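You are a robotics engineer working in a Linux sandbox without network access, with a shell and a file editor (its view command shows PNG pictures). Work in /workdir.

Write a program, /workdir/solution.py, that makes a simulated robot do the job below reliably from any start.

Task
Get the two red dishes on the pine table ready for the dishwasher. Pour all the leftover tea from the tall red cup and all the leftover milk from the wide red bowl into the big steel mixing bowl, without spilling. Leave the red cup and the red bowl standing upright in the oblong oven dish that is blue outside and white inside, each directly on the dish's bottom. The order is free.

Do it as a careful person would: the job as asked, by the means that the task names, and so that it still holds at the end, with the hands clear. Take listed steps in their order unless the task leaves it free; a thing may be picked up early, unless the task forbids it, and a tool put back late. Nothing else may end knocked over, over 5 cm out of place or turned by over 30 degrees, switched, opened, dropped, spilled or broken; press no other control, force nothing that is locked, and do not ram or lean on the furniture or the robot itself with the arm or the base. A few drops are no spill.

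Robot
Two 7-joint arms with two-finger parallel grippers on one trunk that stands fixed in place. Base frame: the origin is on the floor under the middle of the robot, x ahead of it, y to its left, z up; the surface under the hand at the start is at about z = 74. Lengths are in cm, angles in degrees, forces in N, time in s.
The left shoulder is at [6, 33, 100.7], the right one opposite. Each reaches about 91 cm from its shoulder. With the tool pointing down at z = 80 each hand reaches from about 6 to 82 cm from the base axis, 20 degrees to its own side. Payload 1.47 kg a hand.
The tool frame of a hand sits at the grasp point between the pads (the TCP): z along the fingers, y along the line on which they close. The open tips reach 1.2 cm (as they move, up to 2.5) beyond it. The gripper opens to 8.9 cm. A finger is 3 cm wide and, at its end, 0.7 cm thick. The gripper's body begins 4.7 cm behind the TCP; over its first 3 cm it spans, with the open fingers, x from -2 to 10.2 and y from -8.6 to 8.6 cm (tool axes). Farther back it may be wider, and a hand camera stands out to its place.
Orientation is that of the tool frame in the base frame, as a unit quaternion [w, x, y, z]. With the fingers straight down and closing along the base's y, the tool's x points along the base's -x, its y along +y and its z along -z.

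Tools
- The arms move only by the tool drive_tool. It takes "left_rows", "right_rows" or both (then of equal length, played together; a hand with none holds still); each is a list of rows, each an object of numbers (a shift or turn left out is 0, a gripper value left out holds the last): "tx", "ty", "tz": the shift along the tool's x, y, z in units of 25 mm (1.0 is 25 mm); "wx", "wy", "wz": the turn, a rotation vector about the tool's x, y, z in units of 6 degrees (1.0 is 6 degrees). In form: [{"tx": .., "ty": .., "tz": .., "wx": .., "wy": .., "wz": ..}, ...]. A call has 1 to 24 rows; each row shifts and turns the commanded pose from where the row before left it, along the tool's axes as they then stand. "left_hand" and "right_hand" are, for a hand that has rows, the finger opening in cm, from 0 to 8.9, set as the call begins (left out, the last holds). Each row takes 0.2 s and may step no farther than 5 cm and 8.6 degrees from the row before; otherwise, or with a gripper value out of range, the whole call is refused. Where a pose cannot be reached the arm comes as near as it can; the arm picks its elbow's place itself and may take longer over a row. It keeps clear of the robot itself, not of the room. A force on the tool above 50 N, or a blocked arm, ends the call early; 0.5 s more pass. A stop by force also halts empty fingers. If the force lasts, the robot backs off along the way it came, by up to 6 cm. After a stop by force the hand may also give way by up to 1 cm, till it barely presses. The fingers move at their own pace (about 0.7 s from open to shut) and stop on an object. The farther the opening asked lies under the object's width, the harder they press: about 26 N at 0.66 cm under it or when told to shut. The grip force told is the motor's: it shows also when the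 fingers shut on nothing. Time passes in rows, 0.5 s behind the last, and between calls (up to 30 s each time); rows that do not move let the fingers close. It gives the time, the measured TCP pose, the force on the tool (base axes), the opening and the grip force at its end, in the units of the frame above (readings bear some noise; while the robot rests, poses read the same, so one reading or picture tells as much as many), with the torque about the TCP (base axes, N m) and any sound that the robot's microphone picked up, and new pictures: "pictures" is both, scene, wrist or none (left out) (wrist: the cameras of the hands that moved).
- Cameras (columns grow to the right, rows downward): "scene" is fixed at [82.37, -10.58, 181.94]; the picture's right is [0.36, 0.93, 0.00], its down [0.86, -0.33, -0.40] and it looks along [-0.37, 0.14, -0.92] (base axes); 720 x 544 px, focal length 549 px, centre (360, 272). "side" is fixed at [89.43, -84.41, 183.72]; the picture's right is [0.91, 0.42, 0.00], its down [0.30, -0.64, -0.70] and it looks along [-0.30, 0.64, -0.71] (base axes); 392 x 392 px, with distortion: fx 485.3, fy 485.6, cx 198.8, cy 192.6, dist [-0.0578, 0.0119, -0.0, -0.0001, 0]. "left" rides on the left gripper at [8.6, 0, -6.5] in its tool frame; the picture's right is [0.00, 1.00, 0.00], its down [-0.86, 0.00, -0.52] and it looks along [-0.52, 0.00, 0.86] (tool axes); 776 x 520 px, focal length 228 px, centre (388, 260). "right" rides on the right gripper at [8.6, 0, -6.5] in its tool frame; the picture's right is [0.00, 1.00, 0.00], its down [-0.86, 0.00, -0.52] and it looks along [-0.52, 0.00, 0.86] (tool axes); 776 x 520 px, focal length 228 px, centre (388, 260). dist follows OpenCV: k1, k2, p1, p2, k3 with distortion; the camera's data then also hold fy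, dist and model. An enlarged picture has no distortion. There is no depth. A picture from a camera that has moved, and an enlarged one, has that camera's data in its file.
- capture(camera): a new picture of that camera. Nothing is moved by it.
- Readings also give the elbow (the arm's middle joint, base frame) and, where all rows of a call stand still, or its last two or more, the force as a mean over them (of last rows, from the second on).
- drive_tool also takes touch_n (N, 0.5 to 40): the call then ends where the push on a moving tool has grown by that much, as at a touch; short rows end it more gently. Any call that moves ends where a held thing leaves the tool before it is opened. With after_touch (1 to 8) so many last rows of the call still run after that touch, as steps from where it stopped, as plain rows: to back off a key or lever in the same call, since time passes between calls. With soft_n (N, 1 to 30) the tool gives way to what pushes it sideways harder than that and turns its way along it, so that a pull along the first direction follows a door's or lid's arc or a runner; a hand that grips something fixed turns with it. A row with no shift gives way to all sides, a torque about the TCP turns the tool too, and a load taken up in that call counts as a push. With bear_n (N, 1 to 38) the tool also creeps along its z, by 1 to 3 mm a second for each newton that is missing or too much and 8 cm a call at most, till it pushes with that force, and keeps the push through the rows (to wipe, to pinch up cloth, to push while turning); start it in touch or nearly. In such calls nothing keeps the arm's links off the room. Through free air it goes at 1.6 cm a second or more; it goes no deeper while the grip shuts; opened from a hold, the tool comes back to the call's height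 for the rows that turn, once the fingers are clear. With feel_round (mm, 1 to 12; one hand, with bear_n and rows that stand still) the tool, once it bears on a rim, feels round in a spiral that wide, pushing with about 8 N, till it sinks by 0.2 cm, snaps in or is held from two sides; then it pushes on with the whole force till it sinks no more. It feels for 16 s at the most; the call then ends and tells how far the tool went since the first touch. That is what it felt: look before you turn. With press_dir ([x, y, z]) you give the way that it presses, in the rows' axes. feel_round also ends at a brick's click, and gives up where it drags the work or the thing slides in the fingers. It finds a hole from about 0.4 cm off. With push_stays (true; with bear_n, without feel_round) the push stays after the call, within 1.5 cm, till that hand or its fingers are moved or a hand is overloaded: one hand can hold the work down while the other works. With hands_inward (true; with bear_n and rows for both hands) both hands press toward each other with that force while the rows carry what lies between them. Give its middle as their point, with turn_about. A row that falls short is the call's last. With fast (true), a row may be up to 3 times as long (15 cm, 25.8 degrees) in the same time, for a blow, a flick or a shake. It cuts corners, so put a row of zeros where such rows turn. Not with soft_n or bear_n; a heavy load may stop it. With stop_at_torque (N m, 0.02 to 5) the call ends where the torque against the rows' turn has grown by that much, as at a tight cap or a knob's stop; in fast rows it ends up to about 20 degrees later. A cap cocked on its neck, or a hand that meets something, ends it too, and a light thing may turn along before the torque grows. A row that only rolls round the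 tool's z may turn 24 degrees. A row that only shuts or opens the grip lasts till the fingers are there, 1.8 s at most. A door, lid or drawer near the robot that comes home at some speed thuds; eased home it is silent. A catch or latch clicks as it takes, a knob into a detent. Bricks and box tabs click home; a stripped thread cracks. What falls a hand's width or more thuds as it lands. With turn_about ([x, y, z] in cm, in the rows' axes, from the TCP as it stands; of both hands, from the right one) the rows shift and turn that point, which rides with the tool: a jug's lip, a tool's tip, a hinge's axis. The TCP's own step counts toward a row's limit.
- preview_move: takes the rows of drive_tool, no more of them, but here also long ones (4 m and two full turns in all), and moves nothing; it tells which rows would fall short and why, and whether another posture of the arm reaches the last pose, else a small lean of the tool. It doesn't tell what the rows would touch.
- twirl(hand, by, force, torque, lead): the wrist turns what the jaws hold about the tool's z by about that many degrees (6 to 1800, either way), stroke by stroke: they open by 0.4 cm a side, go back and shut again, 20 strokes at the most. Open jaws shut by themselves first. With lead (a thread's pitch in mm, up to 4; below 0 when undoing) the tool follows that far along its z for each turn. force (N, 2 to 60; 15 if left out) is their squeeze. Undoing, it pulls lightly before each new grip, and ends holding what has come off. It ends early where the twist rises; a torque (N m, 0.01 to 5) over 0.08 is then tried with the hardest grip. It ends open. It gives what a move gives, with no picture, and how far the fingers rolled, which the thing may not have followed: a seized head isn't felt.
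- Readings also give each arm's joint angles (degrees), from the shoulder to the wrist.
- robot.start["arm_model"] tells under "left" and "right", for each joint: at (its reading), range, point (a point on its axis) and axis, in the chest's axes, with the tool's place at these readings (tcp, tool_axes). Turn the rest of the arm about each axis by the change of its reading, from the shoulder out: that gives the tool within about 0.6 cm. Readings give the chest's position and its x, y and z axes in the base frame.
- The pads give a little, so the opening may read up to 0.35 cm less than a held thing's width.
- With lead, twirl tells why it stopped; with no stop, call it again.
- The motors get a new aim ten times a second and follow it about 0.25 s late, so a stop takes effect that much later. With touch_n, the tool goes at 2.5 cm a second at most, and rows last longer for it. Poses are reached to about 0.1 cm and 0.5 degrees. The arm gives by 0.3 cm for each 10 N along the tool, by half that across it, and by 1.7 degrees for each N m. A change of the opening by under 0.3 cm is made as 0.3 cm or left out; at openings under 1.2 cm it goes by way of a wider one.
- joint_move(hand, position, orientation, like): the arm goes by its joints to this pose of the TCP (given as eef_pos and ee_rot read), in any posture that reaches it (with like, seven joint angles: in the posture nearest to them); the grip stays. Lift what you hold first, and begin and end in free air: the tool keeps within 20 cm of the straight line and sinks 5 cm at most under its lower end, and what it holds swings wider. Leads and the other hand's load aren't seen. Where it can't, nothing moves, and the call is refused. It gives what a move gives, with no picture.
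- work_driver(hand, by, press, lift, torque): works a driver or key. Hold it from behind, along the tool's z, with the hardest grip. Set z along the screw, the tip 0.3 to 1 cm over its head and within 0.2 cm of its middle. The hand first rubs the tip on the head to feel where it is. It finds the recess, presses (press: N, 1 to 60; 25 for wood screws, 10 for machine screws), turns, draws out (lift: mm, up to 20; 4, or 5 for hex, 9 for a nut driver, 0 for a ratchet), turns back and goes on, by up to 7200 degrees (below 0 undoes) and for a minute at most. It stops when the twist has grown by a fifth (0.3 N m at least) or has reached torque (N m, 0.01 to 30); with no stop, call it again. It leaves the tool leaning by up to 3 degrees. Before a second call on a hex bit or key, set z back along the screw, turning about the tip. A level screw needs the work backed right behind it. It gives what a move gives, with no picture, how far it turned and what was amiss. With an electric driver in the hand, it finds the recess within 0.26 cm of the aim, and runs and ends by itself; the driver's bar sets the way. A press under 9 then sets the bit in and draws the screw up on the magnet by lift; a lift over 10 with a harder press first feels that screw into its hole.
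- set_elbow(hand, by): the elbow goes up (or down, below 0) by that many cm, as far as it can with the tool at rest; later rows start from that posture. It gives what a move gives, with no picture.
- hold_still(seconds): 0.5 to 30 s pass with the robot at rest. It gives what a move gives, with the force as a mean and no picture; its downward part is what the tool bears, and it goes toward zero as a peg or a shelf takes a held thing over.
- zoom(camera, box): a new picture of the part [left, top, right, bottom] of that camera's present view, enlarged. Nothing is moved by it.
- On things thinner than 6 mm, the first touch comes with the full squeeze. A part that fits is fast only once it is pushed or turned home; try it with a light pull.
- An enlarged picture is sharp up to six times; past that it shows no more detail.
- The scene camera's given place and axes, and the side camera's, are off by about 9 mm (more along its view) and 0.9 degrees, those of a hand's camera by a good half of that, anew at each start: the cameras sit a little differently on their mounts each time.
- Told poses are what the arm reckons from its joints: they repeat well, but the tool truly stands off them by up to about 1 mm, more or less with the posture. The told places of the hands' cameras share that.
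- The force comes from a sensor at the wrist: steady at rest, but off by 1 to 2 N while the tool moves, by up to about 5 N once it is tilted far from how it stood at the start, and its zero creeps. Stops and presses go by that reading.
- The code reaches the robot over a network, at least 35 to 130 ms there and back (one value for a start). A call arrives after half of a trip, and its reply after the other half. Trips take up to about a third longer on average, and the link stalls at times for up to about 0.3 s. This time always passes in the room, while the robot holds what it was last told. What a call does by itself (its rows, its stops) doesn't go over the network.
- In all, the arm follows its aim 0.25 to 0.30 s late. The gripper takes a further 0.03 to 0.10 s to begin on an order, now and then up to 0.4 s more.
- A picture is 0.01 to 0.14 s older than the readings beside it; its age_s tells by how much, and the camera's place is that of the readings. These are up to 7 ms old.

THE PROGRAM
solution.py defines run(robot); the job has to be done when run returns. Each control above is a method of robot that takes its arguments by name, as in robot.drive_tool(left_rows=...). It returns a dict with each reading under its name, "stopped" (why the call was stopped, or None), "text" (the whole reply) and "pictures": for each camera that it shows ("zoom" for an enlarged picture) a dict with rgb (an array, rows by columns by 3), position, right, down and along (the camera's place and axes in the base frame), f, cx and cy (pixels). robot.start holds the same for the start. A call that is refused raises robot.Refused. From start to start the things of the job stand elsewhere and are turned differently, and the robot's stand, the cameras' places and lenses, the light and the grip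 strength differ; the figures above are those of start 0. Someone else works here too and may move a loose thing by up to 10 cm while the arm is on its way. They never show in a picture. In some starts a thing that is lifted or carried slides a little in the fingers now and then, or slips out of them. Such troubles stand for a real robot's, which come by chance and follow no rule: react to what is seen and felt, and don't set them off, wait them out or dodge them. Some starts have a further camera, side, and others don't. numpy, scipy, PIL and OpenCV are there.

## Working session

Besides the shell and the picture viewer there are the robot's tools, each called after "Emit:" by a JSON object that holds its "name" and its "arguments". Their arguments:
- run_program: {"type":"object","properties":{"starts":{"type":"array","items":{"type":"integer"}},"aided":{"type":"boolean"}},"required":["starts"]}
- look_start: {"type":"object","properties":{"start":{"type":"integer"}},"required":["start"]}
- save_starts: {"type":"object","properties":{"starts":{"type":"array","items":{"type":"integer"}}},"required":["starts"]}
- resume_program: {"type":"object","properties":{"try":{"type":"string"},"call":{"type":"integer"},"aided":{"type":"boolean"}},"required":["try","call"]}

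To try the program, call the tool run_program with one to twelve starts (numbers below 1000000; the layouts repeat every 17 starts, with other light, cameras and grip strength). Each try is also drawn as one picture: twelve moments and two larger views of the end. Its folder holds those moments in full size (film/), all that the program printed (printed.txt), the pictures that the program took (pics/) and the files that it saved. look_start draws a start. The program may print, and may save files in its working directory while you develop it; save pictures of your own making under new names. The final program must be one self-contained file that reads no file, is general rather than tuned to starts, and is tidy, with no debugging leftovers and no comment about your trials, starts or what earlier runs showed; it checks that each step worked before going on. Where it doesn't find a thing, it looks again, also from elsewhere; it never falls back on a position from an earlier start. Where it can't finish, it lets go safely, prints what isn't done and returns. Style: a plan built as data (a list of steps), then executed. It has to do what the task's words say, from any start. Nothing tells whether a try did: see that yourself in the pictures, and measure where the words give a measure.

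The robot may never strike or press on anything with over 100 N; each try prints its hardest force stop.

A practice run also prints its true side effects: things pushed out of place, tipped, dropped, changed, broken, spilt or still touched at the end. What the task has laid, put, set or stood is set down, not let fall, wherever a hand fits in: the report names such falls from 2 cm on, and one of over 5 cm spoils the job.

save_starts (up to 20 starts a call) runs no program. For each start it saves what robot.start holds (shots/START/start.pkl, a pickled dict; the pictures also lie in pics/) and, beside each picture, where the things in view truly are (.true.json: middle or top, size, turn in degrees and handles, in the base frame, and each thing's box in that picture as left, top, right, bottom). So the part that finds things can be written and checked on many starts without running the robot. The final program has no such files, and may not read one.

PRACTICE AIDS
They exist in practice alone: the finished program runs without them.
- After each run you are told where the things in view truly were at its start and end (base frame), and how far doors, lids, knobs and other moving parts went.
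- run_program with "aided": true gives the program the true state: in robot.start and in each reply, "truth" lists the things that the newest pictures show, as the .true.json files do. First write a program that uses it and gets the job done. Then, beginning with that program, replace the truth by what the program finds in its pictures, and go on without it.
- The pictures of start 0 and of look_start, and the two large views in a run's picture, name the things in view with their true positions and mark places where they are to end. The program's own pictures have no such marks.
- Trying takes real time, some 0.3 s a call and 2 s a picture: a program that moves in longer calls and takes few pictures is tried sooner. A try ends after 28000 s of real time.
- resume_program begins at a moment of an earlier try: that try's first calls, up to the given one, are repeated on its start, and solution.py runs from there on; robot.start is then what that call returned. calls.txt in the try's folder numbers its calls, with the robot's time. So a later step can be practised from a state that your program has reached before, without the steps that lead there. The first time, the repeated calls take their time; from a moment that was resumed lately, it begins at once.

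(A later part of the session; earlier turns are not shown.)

View /workdir/pics/m0.png

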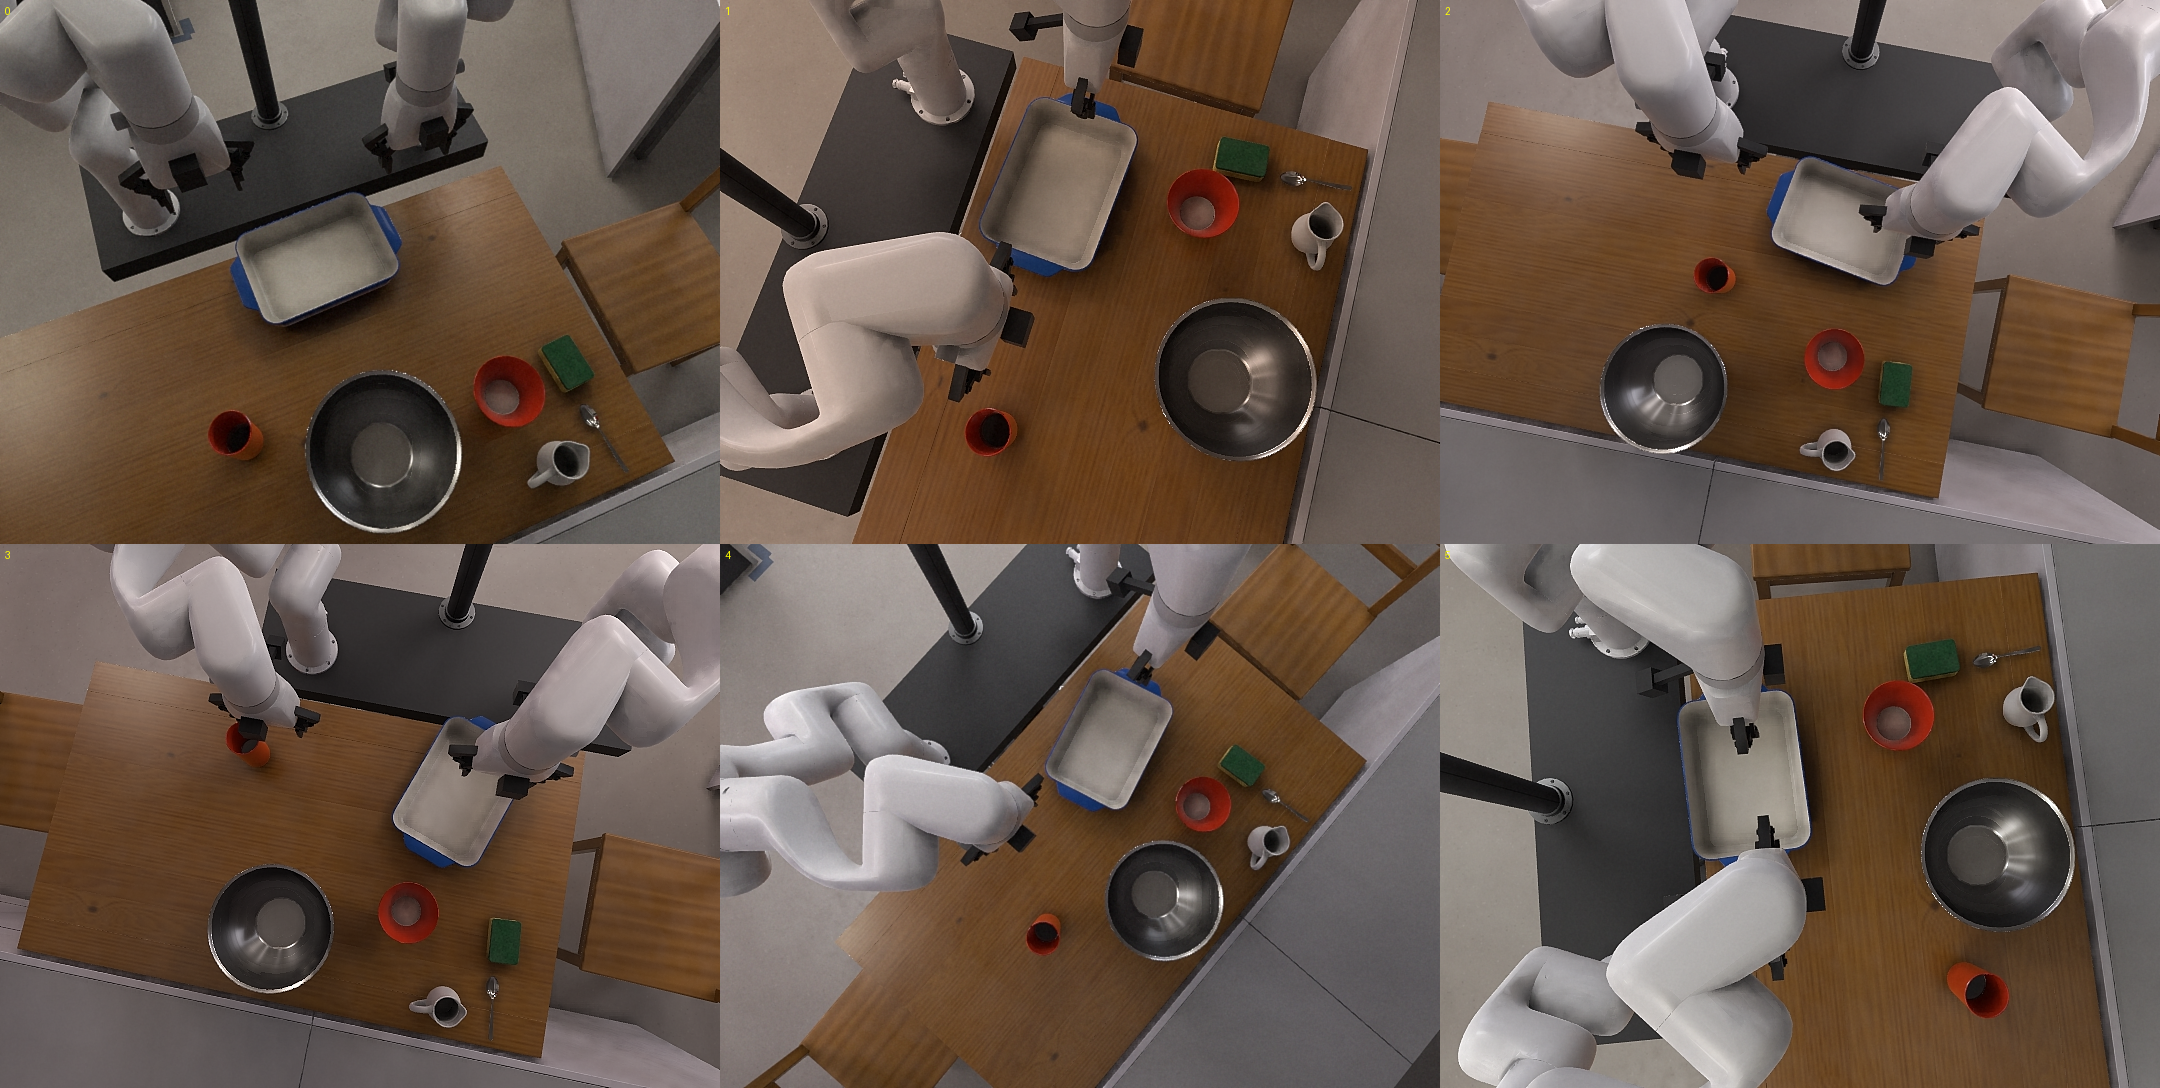

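View /workdir/pics/m1.png

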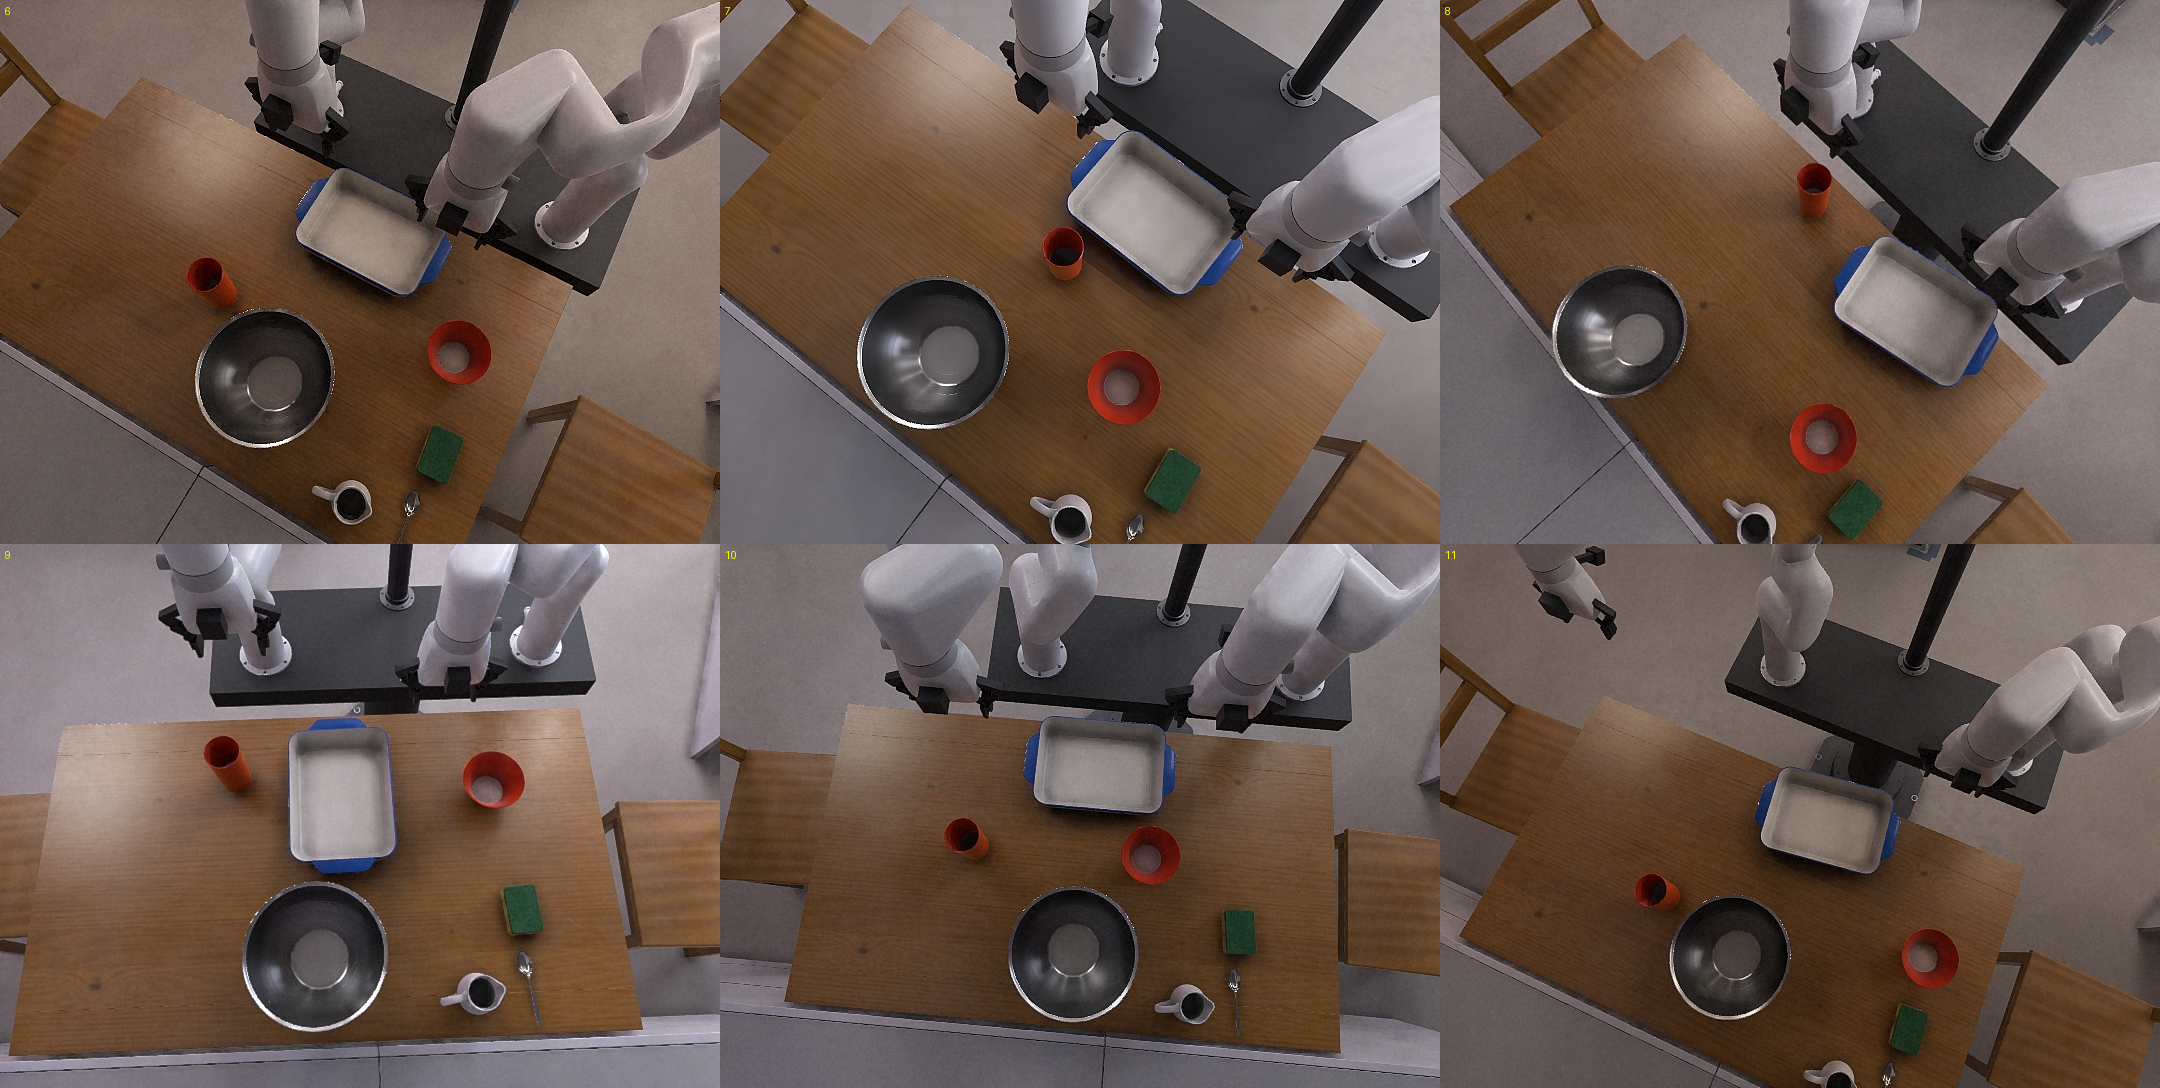

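View /workdir/pics/m2.png

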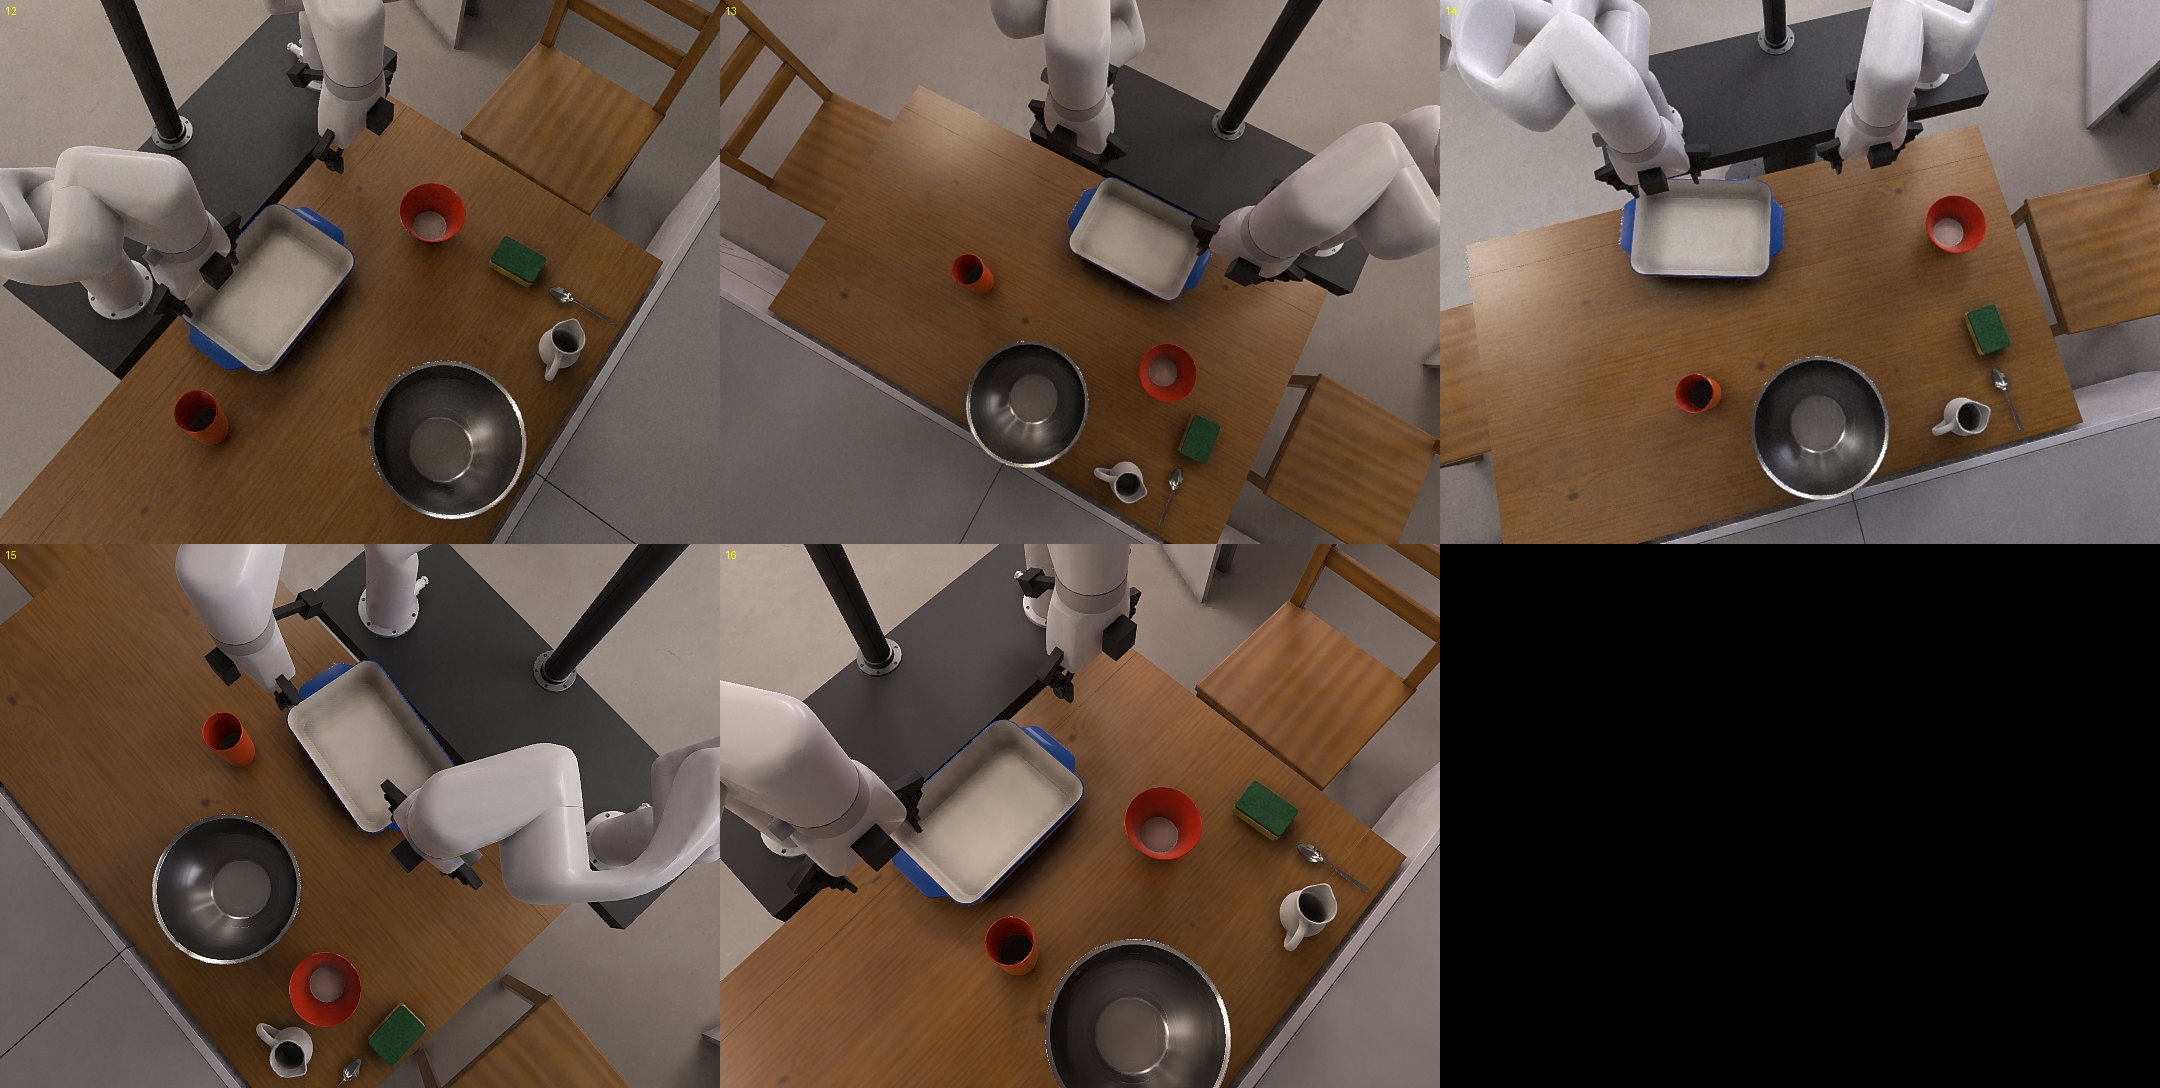

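```bash
mkdir -p /workdir/dev && cd /workdir && cat > dev/base.py <<'E'
import numpy as np, pickle, time
from scipy.spatial.transform import Rotation as Rot
def pose_of(r,h):
    w,x,y,z=r[h+'_ee_rot']; T=np.eye(4); T[:3,:3]=Rot.from_quat([x,y,z,w]).as_matrix(); T[:3,3]=r[h+'_eef_pos']; return T
def tool(p,heading,pitch,roll=0):
    # pitch below horizontal, camera on top at roll 0
    h,q=np.radians([heading,pitch]); z=np.array([np.cos(h)*np.cos(q),np.sin(h)*np.cos(q),-np.sin(q)])
    x=np.array([np.cos(h)*np.sin(q),np.sin(h)*np.sin(q),np.cos(q)]); y=np.cross(z,x)
    T=np.eye(4); T[:3,:3]=np.c_[x,y,z]@Rot.from_euler('z',roll,degrees=True).as_matrix(); T[:3,3]=p; return T
def row(A,B):
    D=np.linalg.inv(A)@B; t=D[:3,3]/2.5; w=Rot.from_matrix(D[:3,:3]).as_rotvec(degrees=True)/6
    return dict(zip(('tx','ty','tz','wx','wy','wz'),map(float,np.r_[t,w])))
def line(A,B,step=4,turn=8):
    w=Rot.from_matrix(A[:3,:3].T@B[:3,:3]).as_rotvec()
    n=int(max(1,np.ceil(np.linalg.norm(B[:3,3]-A[:3,3])/step),np.ceil(np.degrees(np.linalg.norm(w))/turn)))
    out=[]
    for k in range(1,n+1):
        T=np.eye(4); T[:3,:3]=A[:3,:3]@Rot.from_rotvec(w*k/n).as_matrix(); T[:3,3]=A[:3,3]+(B[:3,3]-A[:3,3])*k/n; out.append(T)
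    return out
class Bot:
    def __init__(s,robot): s.r=robot; s.last=robot.start; s.log=[]
    def pose(s,h): return pose_of(s.last,h)
    def path(s,h,Ts,chunk=24,**kw):
        for i in range(0,len(Ts),chunk):
            P=[s.pose(h)]+Ts[i:i+chunk]
            rows=[row(a,b) for a,b in zip(P,P[1:])]
            s.last=s.r.drive_tool(**{h+'_rows':rows},**kw)
            s.log.append((h,P,{k:v for k,v in s.last.items() if k!='pictures'}))
            E=np.linalg.inv(P[-1])@s.pose(h)
            print(h,'t',s.last['time_s'],'err',E[:3,3].round(2),Rot.from_matrix(E[:3,:3]).as_rotvec(degrees=True).round(1),'q',s.last[h+'_joint angles'],'F',s.last[h+'_wrist_force'],'M',s.last[h+'_torque'],'gap',s.last[h+'_finger_gap'],s.last[h+'_grasp_force'],s.last['stopped'])
            if s.last['stopped']: print(s.last['text']); break
        return s.last
    def go(s,h,T,step=4,turn=8,**kw): return s.path(h,line(s.pose(h),T,step,turn),**kw)
    def grip(s,h,g,n=1): return s.path(h,[s.pose(h)]*n,**{h+'_hand':g})
    def jm(s,h,T,like=None):
        x,y,z,w=Rot.from_matrix(T[:3,:3]).as_quat()
        kw={} if like is None else {'like':like}
        s.last=s.r.joint_move(hand=h,position=[float(v) for v in T[:3,3]],orientation=[w,x,y,z],**kw); print('JM',s.last['text']); return s.last
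    def truth(s,r): 
        t=r['truth']; 
        return {a['name']:a for a in (t['things'] if isinstance(t,dict) else t)}
E
cat > dev/e1.py <<'E'
def run(robot):
    b=Bot(robot)
    print(robot.start['truth'])
    th=b.truth(robot.start)
    cup=np.array(th['red cup']['centre']); bowl=np.array(th['red bowl']['centre'])
    A=b.pose('right')
    P=[A,tool([50,-30,105],0,90,-90),tool([50,-30,105],0,90,0),tool([50,-30,100],0,40,0),tool([95,-30,100],0,40,0),tool([50,-30,100],0,40,0)]
    t=time.time(); r=robot.preview_move(right_rows=[row(a,c) for a,c in zip(P,P[1:])]); print(time.time()-t,{k:v for k,v in r.items()})
    P=[A,tool([50,-30,105],0,90,90),tool([50,-30,105],0,90,0),tool([50,-30,100],0,40,0),tool([95,-30,100],0,40,0),tool([50,-30,100],0,40,0)]
    t=time.time(); r=robot.preview_move(right_rows=[row(a,c) for a,c in zip(P,P[1:])]); print(time.time()-t,{k:v for k,v in r.items()})
    P=[A,tool([50,-30,105],0,90,170)]
    t=time.time(); r=robot.preview_move(right_rows=[row(a,c) for a,c in zip(P,P[1:])]); print(time.time()-t,{k:v for k,v in r.items()})
    b.jm('right',tool([50,-30,105],0,60,0))
    b.go('right',tool([cup[0]-12,cup[1],90],0,20,0),chunk=3)
    r=robot.capture(camera='right'); print(r['text'])
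    robot.capture(camera='side')
    robot.zoom(camera='side',box=[100,190,260,350])
    b.jm('left',tool([50,25,105],0,60,0))
    b.go('left',tool([bowl[0]-16,bowl[1],86],0,20,0),chunk=3)
    r=robot.capture(camera='left')
    robot.capture(camera='scene')
    pickle.dump(b.log,open('log.pkl','wb'))
E
cat dev/base.py dev/e1.py > solution.py
```

```text
(no output)
```

Emit:
{"name": "run_program", "arguments": {"starts": [0], "aided": true}}

```text
start 0: the program ran to its end; ended at 12 s after 14 calls; force stops 0; side effects: none; picture: runs/002_start0/film.png
truly, at the start (base frame, cm): red cup middle [61.9, -27.2, 81.3], turned 53.0 degrees; steel mixing bowl middle [73.0, -4.4, 80.2], turned 103.0 degrees; oven dish middle [32.4, -2.4, 77.0], turned 93.0 degrees; red bowl middle [71.9, 20.6, 78.5], turned -98.0 degrees
truly, at the end (base frame, cm): red cup middle [61.9, -27.2, 81.3], turned 53.0 degrees; steel mixing bowl middle [73.0, -4.4, 80.2], turned 103.0 degrees; oven dish middle [32.4, -2.4, 77.0], turned 93.0 degrees; red bowl middle [71.9, 20.6, 78.5], turned -98.0 degrees; sponge middle [70.5, 35.6, 75.6]; milk jug middle [86.5, 22.6, 79.0], turned -80.0 degrees; teaspoon middle [85.5, 35.6, 74.7], turned -172.0 degrees
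ixing bowl', 'centre': [73.0, -4.4, 80.2], 'size': [26.0, 25.6, 12.5], 'yaw': 103.0, 'tilt': 0, 'foot_top_z': [74.0, 86.5]}, {'name': 'oven dish', 'centre': [32.4, -2.4, 77.0], 'size': [35.0, 22.0, 6.0], 'yaw': 93.0, 'tilt': 0, 'foot_top_z': [74.0, 80.0], 'handles': [[33.2, -19.1, 79.6], [31.6, 14.3, 79.6]]}, {'name': 'red bowl', 'centre': [71.9, 20.6, 78.5], 'size': [12.8, 12.5, 8.9], 'yaw': -98.0, 'tilt': 0, 'foot_top_z': [74.0, 82.9]}], 'pictures': {}}
JM time_s: 3.5
left_eef_pos: [36.03, 15.21, 110.64]
left_ee_rot: [-0.001, 0.0, 1.0, 0.0]
left_wrist_force: [0.1, -0.2, -0.2]
left_torque: [0.03, 0.02, -0.01]
left_finger_gap: 8.88
left_grasp_force: 0.1
left_joint angles: [49.1, -25.3, -14.0, 117.6, -5.9, 87.2, -143.3]
left_elbow: [1.8, 39.8, 129.42]
right_eef_pos: [49.98, -30.05, 104.96]
right_ee_rot: [0.001, 0.966, 0.001, 0.259]
right_wrist_force: [0.6, -0.1, 0.0]
right_torque: [0.01, 0.08, 0.01]
right_finger_gap: 8.88
right_grasp_force: 0.0
right_joint angles: [-37.6, -36.0, 36.8, 140.1, 31.8, 42.5, -19.4]
right_elbow: [-3.0, -22.08, 126.89]
chest position: [0.01, -0.02, 100.71]
chest axes: [[1.0, 0.0, 0.0], [0.0, 1.0, 0.0], [0.0, 0.0, 1.0]]
right t 5.0 err [-0.02 -0.01 -0.01] [ 0.1 -0.2  0.2] q [22.4, -15.7, -0.8, 164.6, 41.5, -26.9, -25.1] F [0.9, 0.0, -0.3] M [-0.01, 0.06, 0.0] gap 8.88 0.0 None
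right t 6.0 err [ 0.07 -0.05  0.05] [-0.  -0.4 -0.2] q [31.3, 20.7, -14.6, 166.4, 15.2, -74.5, 7.0] F [1.0, 0.1, -0.3] M [0.0, 0.04, 0.0] gap 8.88 0.1 None
taken
JM time_s: 9.4
left_eef_pos: [50.03, 25.06, 104.98]
left_ee_rot: [-0.001, 0.966, 0.002, 0.26]
left_wrist_force: [0.7, -0.1, 0.7]
left_torque: [0.0, 0.17, 0.0]
left_finger_gap: 8.88
left_grasp_force: 0.1
left_joint angles: [-52.6, -48.5, 52.2, 136.8, 48.9, 52.2, -24.1]
left_elbow: [-2.69, 14.7, 122.5]
right_eef_pos: [49.97, -27.18, 90.04]
right_ee_rot: [0.001, 0.82, 0.0, 0.573]
right_wrist_force: [1.4, 0.1, -0.5]
right_torque: [-0.01, 0.0, 0.0]
right_finger_gap: 8.88
right_grasp_force: 0.0
right_joint angles: [31.2, 21.0, -14.6, 166.3, 15.1, -74.9, 7.1]
right_elbow: [19.7, -26.2, 126.2]
chest position: [0.01, -0.02, 100.71]
chest axes: [[1.0, 0.0, 0.0], [0.0, 1.0, 0.0], [0.0, 0.0, 1.0]]
left t 10.8 err [ 0.01  0.06 -0.07] [-0.4 -0.   0.1] q [-54.0, -32.5, 79.3, 143.3, 108.1, 5.1, -69.7] F [0.9, 0.1, 1.7] M [-0.03, 0.29, -0.02] gap 8.88 0.0 None
left t 12.1 err [-0.02 -0.08  0.02] [0.3 0.  0.1] q [-68.4, -81.9, 104.3, 140.4, 172.0, 27.3, -85.1] F [0.6, -0.1, 1.9] M [0.0, 0.32, -0.01] gap 8.88 0.2 None
```

```bash
cd /workdir; ls runs/002_start0 runs/002_start0/*/; cat runs/002_start0/calls.txt; head -c 5000 runs/002_start0/printed.txt | cut -c1-900
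```

```text
runs/002_start0:
calls.txt
film
film.png
log.pkl
pics
printed.txt
solution.py

runs/002_start0/film/:
00_0s.png
01_0s.png
02_6s.png
03_6s.png
04_6s.png
05_12s.png
06_12s.png
07_12s.png
08_12s.png
09_12s.png
10_12s.png
11_12s.png

runs/002_start0/pics/:
000_left.json
000_left.png
000_right.json
000_right.png
000_scene.json
000_scene.png
000_side.json
000_side.png
008_right.json
008_right.png
009_side.json
009_side.png
010_zoom.json
010_zoom.png
015_left.json
015_left.png
016_scene.json
016_scene.png
1 0.1 s preview_move
2 0.2 s preview_move
3 0.3 s preview_move
4 3.5 s joint_move
5 5.0 s drive_tool
6 6.0 s drive_tool
7 6.1 s capture
8 6.2 s capture
9 6.2 s zoom
10 9.4 s joint_move
11 10.8 s drive_tool
12 12.1 s drive_tool
13 12.2 s capture
14 12.3 s capture
[{'name': 'red cup', 'centre': [61.9, -27.2, 81.3], 'size': [7.2, 7.1, 14.6], 'yaw': 53.0, 'tilt': 0, 'foot_top_z': [74.0, 88.6]}, {'name': 'steel mixing bowl', 'centre': [73.0, -4.4, 80.2], 'size': [26.0, 25.6, 12.5], 'yaw': 103.0, 'tilt': 0, 'foot_top_z': [74.0, 86.5]}, {'name': 'oven dish', 'centre': [32.4, -2.4, 77.0], 'size': [35.0, 22.0, 6.0], 'yaw': 93.0, 'tilt': 0, 'foot_top_z': [74.0, 80.0], 'handles': [[33.2, -19.1, 79.6], [31.6, 14.3, 79.6]]}, {'name': 'red bowl', 'centre': [71.9, 20.6, 78.5], 'size': [12.8, 12.5, 8.9], 'yaw': -98.0, 'tilt': 0, 'foot_top_z': [74.0, 82.9]}]
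1.2573237419128418 {'stopped': None, 'text': 'right hand would fall short: row 4 (row 4: the arm is stretched; short by 1.1 cm and 0.0 degrees; another posture of the arm reaches the last pose)', 'right hand would fall short': 'row 4 (row 4: the arm is stretched; short by 1.1 cm and 0.0 degrees; another posture of the arm reaches the last pose)', 'truth': [{'name': 'red cup', 'centre': [61.9, -27.2, 81.3], 'size': [7.2, 7.1, 14.6], 'yaw': 53.0, 'tilt': 0, 'foot_top_z': [74.0, 88.6]}, {'name': 'steel mixing bowl', 'centre': [73.0, -4.4, 80.2], 'size': [26.0, 25.6, 12.5], 'yaw': 103.0, 'tilt': 0, 'foot_top_z': [74.0, 86.5]}, {'name': 'oven dish', 'centre': [32.4, -2.4, 77.0], 'size': [35.0, 22.0, 6.0], 'yaw': 93.0, 'tilt': 0, 'foot_top_z': [74.0, 80.0], 'handles': [[33.2, -19.1, 79.6], [31.6, 14.3, 79.6]]}, {'name': 'red bowl', 'centre': [71.9, 20.6, 78.5], 'size': [12.8, 12.5, 8.9], 'yaw'
0.5722324848175049 {'stopped': None, 'text': 'right hand would fall short: row 1, 2, 3, 4, 5 (row 1: joint 7 at its end (1 is at the shoulder); short by 5.5 cm and 21.0 degrees; another posture of the arm reaches the last pose)', 'right hand would fall short': 'row 1, 2, 3, 4, 5 (row 1: joint 7 at its end (1 is at the shoulder); short by 5.5 cm and 21.0 degrees; another posture of the arm reaches the last pose)', 'truth': [{'name': 'red cup', 'centre': [61.9, -27.2, 81.3], 'size': [7.2, 7.1, 14.6], 'yaw': 53.0, 'tilt': 0, 'foot_top_z': [74.0, 88.6]}, {'name': 'steel mixing bowl', 'centre': [73.0, -4.4, 80.2], 'size': [26.0, 25.6, 12.5], 'yaw': 103.0, 'tilt': 0, 'foot_top_z': [74.0, 86.5]}, {'name': 'oven dish', 'centre': [32.4, -2.4, 77.0], 'size': [35.0, 22.0, 6.0], 'yaw': 93.0, 'tilt': 0, 'foot_top_z': [74.0, 80.0], 'handles': [[33.2, -19.1, 79.6], [31.6, 14.3, 79.6]]}, {'name': 'red b
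0.16249418258666992 {'stopped': None, 'text': 'every row is in reach', 'every row is in reach': '', 'truth': [{'name': 'red cup', 'centre': [61.9, -27.2, 81.3], 'size': [7.2, 7.1, 14.6], 'yaw': 53.0, 'tilt': 0, 'foot_top_z': [74.0, 88.6]}, {'name': 'steel mixing bowl', 'centre': [73.0, -4.4, 80.2], 'size': [26.0, 25.6, 12.5], 'yaw': 103.0, 'tilt': 0, 'foot_top_z': [74.0, 86.5]}, {'name': 'oven dish', 'centre': [32.4, -2.4, 77.0], 'size': [35.0, 22.0, 6.0], 'yaw': 93.0, 'tilt': 0, 'foot_top_z': [74.0, 80.0], 'handles': [[33.2, -19.1, 79.6], [31.6, 14.3, 79.6]]}, {'name': 'red bowl', 'centre': [71.9, 20.6, 78.5], 'size': [12.8, 12.5, 8.9], 'yaw': -98.0, 'tilt': 0, 'foot_top_z': [74.0, 82.9]}], 'pictures': {}}
JM time_s: 3.5
left_eef_pos: [36.03, 15.21, 110.64]
left_ee_rot: [-0.001, 0.0, 1.0, 0.0]
left_wrist_force: [0.1, -0.2, -0.2]
left_torque: [0.03, 0.02, -0.01]
left_finger_gap: 8.88
left_grasp_force: 0.1
left_joint angles: [49.1, -25.3, -14.0, 117.6, -5.9, 87.2, -143.3]
left_elbow: [1.8, 39.8, 129.42]
right_eef_pos: [49.98, -30.05, 104.96]
right_ee_rot: [0.001, 0.966, 0.001, 0.259]
right_wrist_force: [0.6, -0.1, 0.0]
right_torque: [0.01, 0.08, 0.01]
right_finger_gap: 8.88
right_grasp_force: 0.0
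right_joint angles: [-37.6, -36.0, 36.8, 140.1, 31.8, 42.5, -19.4]
right_elbow: [-3.0, -22.08, 126.89]
chest position: [0.01, -0.02, 100.71]
chest axes: [[1.0, 0.0, 0.0], [0.0, 1.0, 0.0], [0.0, 0.0, 1.0]]
right t 5.0 err [-0.02 -0.01 -0.01] [ 0.1 -0.2  0.2] q [22.4, -15.7, -0.8, 164.6, 41.5, -26.9, -25.1] F [0.9, 0.0, -0.3] M [-0.01, 0.06, 0.0] gap 8.88 0.0 None
right t 6.0 err [ 0.07 -0.05  0.05] [-0.  -0.4 -0.2] q [31.3, 20.7, -14.6, 166.4, 15.2, -74.5, 7.0] F [1.0, 0.1, -0.3] M [0.0, 0.04, 0.0] gap 8.88 0.1 None
taken
JM time_s: 9.4
left_eef_pos: [50.03, 25.06, 104.98]
left_ee_rot: [-0.001, 0.966, 0.002, 0.26]
left_wrist_force: [0.7, -0.1, 0.7]
left_torque: [0.0, 0.17, 0.0]
left_finger_gap: 8.88
left_grasp_force: 0.1
left_joint angles: [-52.6, -48.5, 52.2, 136.8, 48.9, 52.2, -24.1]
left_elbow: [-2.69, 14.7, 122.5]
right_eef_pos: [49.97, -27.18, 90.04]
right_ee_rot: [0.001, 0.82, 0.0, 0.573]
right_wrist_force: [1.4, 0.1, -0.5]
right_torque: [-0.01, 0.0, 0.0]
right_finger_gap: 8.88
right_grasp_force: 0.0
right_joint angles: [31.2, 21.0, -14.6, 166.3, 15.1, -74.9, 7.1]
right_elbow: [19.7, -26.2, 126.2]
chest position: [0.01, -0.02, 100.71]
chest axes: [[1.0, 0.0, 0.0], [0.0, 
```

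View /workdir/runs/002_start0/film.png

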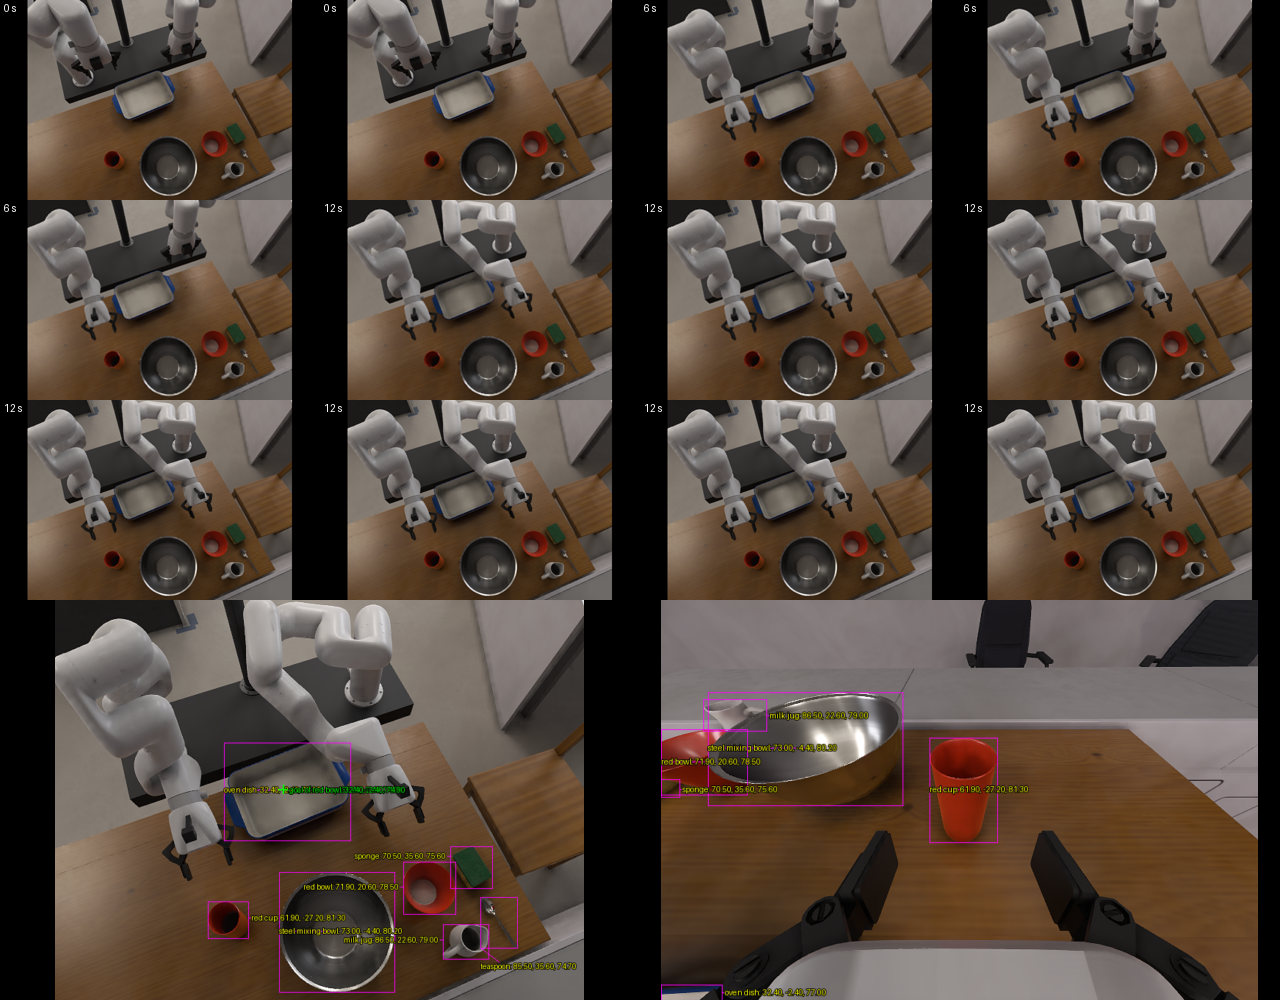

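```bash
cd /workdir; python3 - <<'E'
from PIL import Image
d='runs/002_start0/pics/'
a=Image.open(d+'008_right.png');b=Image.open(d+'015_left.png');c=Image.open(d+'010_zoom.png');print(c.size)
im=Image.new('RGB',(776+c.size[0],1040));im.paste(a,(0,0));im.paste(b,(0,520));im.paste(c,(776,0));im.save('pics/v.png')
E
cat runs/002_start0/pics/010_zoom.json
```

```text
(392, 392)
{"position": [89.43, -84.41, 183.72], "right": [0.9073, 0.4205, 0.0], "down": [0.2984, -0.6438, -0.7046], "along": [-0.2963, 0.6393, -0.7096], "f": 1179.9, "cx": 242.1, "cy": 6.2, "age_s": 0.055}
```

View /workdir/pics/v.png

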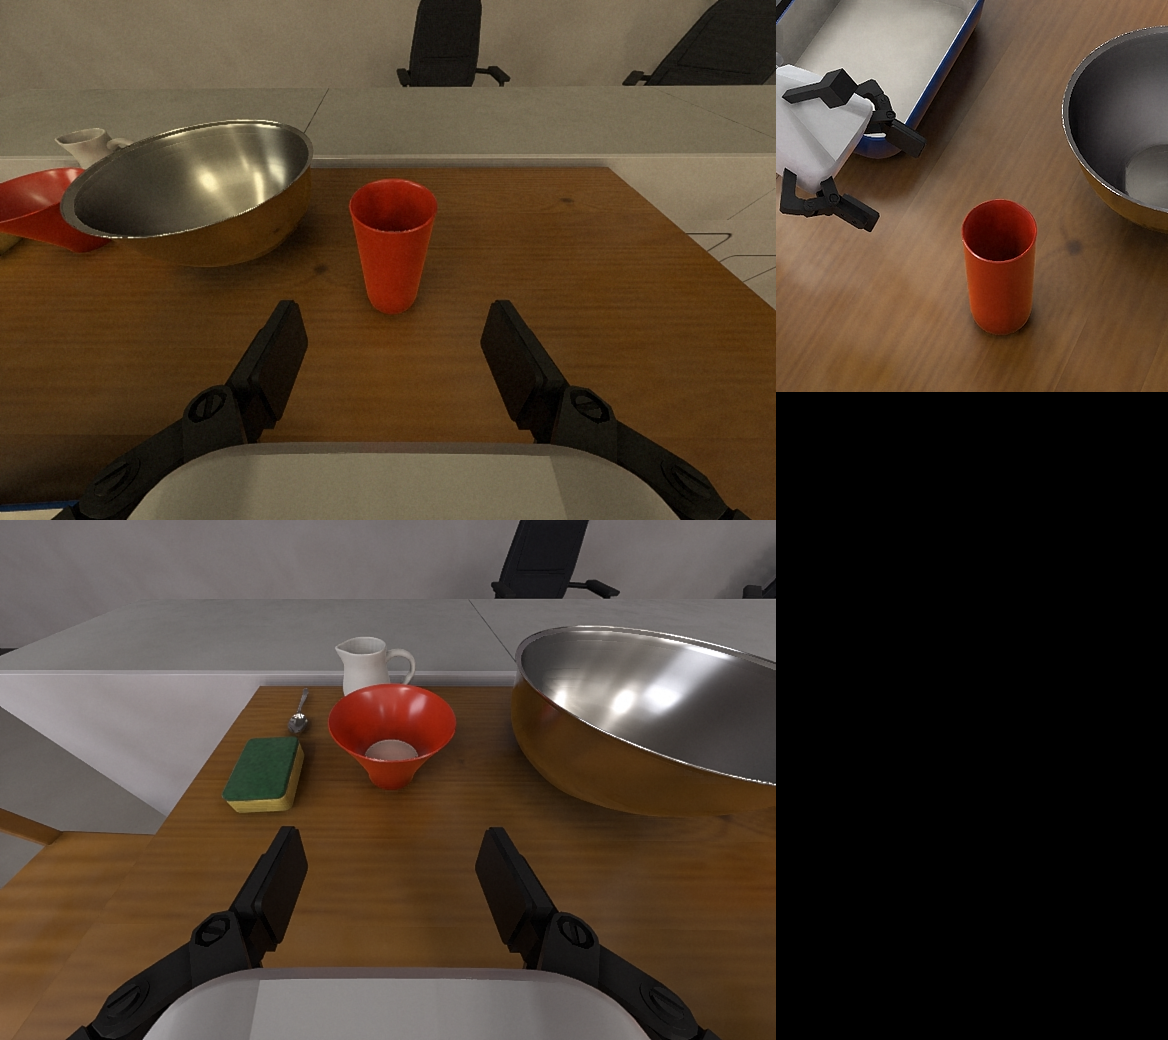

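```bash
cd /workdir; cat > dev/prof.py <<'E'
import numpy as np, json, cv2
from PIL import Image
def load(p):
    c={k:(np.array(v) if isinstance(v,list) else v) for k,v in json.load(open(p+'.json')).items()}; c['rgb']=np.array(Image.open(p+'.png').convert('RGB')); return c
def proj(c,P):
    d=P-c['position']; z=d@c['along']; return np.stack([c['cx']+c['f']*(d@c['right'])/z,c['cy']+c['f']*(d@c['down'])/z],-1)
if __name__=='__main__':
  from scipy.ndimage import binary_fill_holes
  for p,ctr,H in [('runs/002_start0/pics/015_left',(71.9,20.6),8.9),('runs/002_start0/pics/000_left',(71.9,20.6),8.9),('runs/002_start0/pics/008_right',(61.9,-27.2),14.6),('runs/002_start0/pics/010_zoom',(61.9,-27.2),14.6),('runs/002_start0/pics/000_left',(61.9,-27.2),14.6)]:
    c=load(p); a=cv2.GaussianBlur(c['rgb'].astype(np.float32),(0,0),0.7)
    m=binary_fill_holes((a[...,1]<0.42*a[...,0])&(a[...,0]>25))
    t=np.linspace(0,2*np.pi,90); out=[]
    for z in np.arange(0,H+.1,0.5 if H<10 else 1):
        best=0
        for dx in np.arange(-1,1.1,.2):
          for dy in np.arange(-1,1.1,.1):
            r=best
            while r<8:
                u=proj(c,np.c_[ctr[0]+dx+(r+.05)*np.cos(t),ctr[1]+dy+(r+.05)*np.sin(t),0*t+74+z]).round().astype(int)
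                if m[u[:,1].clip(0,m.shape[0]-1),u[:,0].clip(0,m.shape[1]-1)].mean()<0.98: break
                r+=.05
            best=r
        out.append((z,round(best,2)))
    print(p,' '.join(f'{z}:{r}' for z,r in out))
E
python3 dev/prof.py; python3 - <<'E'
from PIL import Image
d='runs/002_start0/pics/'
a=Image.open(d+'015_left.png').crop((310,150,470,280)).resize((800,650),Image.BICUBIC);b=Image.open(d+'000_left.png').crop((130,270,450,390)).resize((1280,480),Image.BICUBIC)
im=Image.new('RGB',(1280,1130));im.paste(a,(0,0));im.paste(b,(0,650));im.save('pics/v.png')
E
```

```text
runs/002_start0/pics/015_left 0.0:3.0 0.5:3.15 1.0:3.3 1.5:3.4 2.0:3.65 2.5:3.8 3.0:4.0 3.5:4.25 4.0:4.4 4.5:4.7 5.0:4.9 5.5:5.15 6.0:5.5 6.5:5.75 7.0:5.95 7.5:5.7 8.0:5.5 8.5:5.35
runs/002_start0/pics/000_left 0.0:3.1 0.5:3.25 1.0:3.45 1.5:3.7 2.0:3.85 2.5:4.05 3.0:4.25 3.5:4.45 4.0:4.65 4.5:4.95 5.0:5.2 5.5:5.4 6.0:5.7 6.5:5.95 7.0:5.9 7.5:5.85 8.0:5.75 8.5:5.55
runs/002_start0/pics/008_right 0.0:3.2 1.0:3.25 2.0:3.3 3.0:3.3 4.0:3.3 5.0:3.4 6.0:3.35 7.0:3.4 8.0:3.4 9.0:3.45 10.0:3.5 11.0:3.55 12.0:3.55 13.0:3.6 14.0:3.65
runs/002_start0/pics/010_zoom 0.0:2.5 1.0:2.7 2.0:2.8 3.0:2.85 4.0:2.9 5.0:2.9 6.0:2.9 7.0:2.85 8.0:2.85 9.0:2.7 10.0:2.55 11.0:2.45 12.0:2.9 13.0:3.05 14.0:3.25
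runs/002_start0/pics/000_left 0.0:3.15 1.0:3.1 2.0:3.2 3.0:3.2 4.0:3.3 5.0:3.25 6.0:3.3 7.0:3.35 8.0:3.3 9.0:3.3 10.0:3.35 11.0:3.35 12.0:3.4 13.0:3.5 14.0:3.35
```

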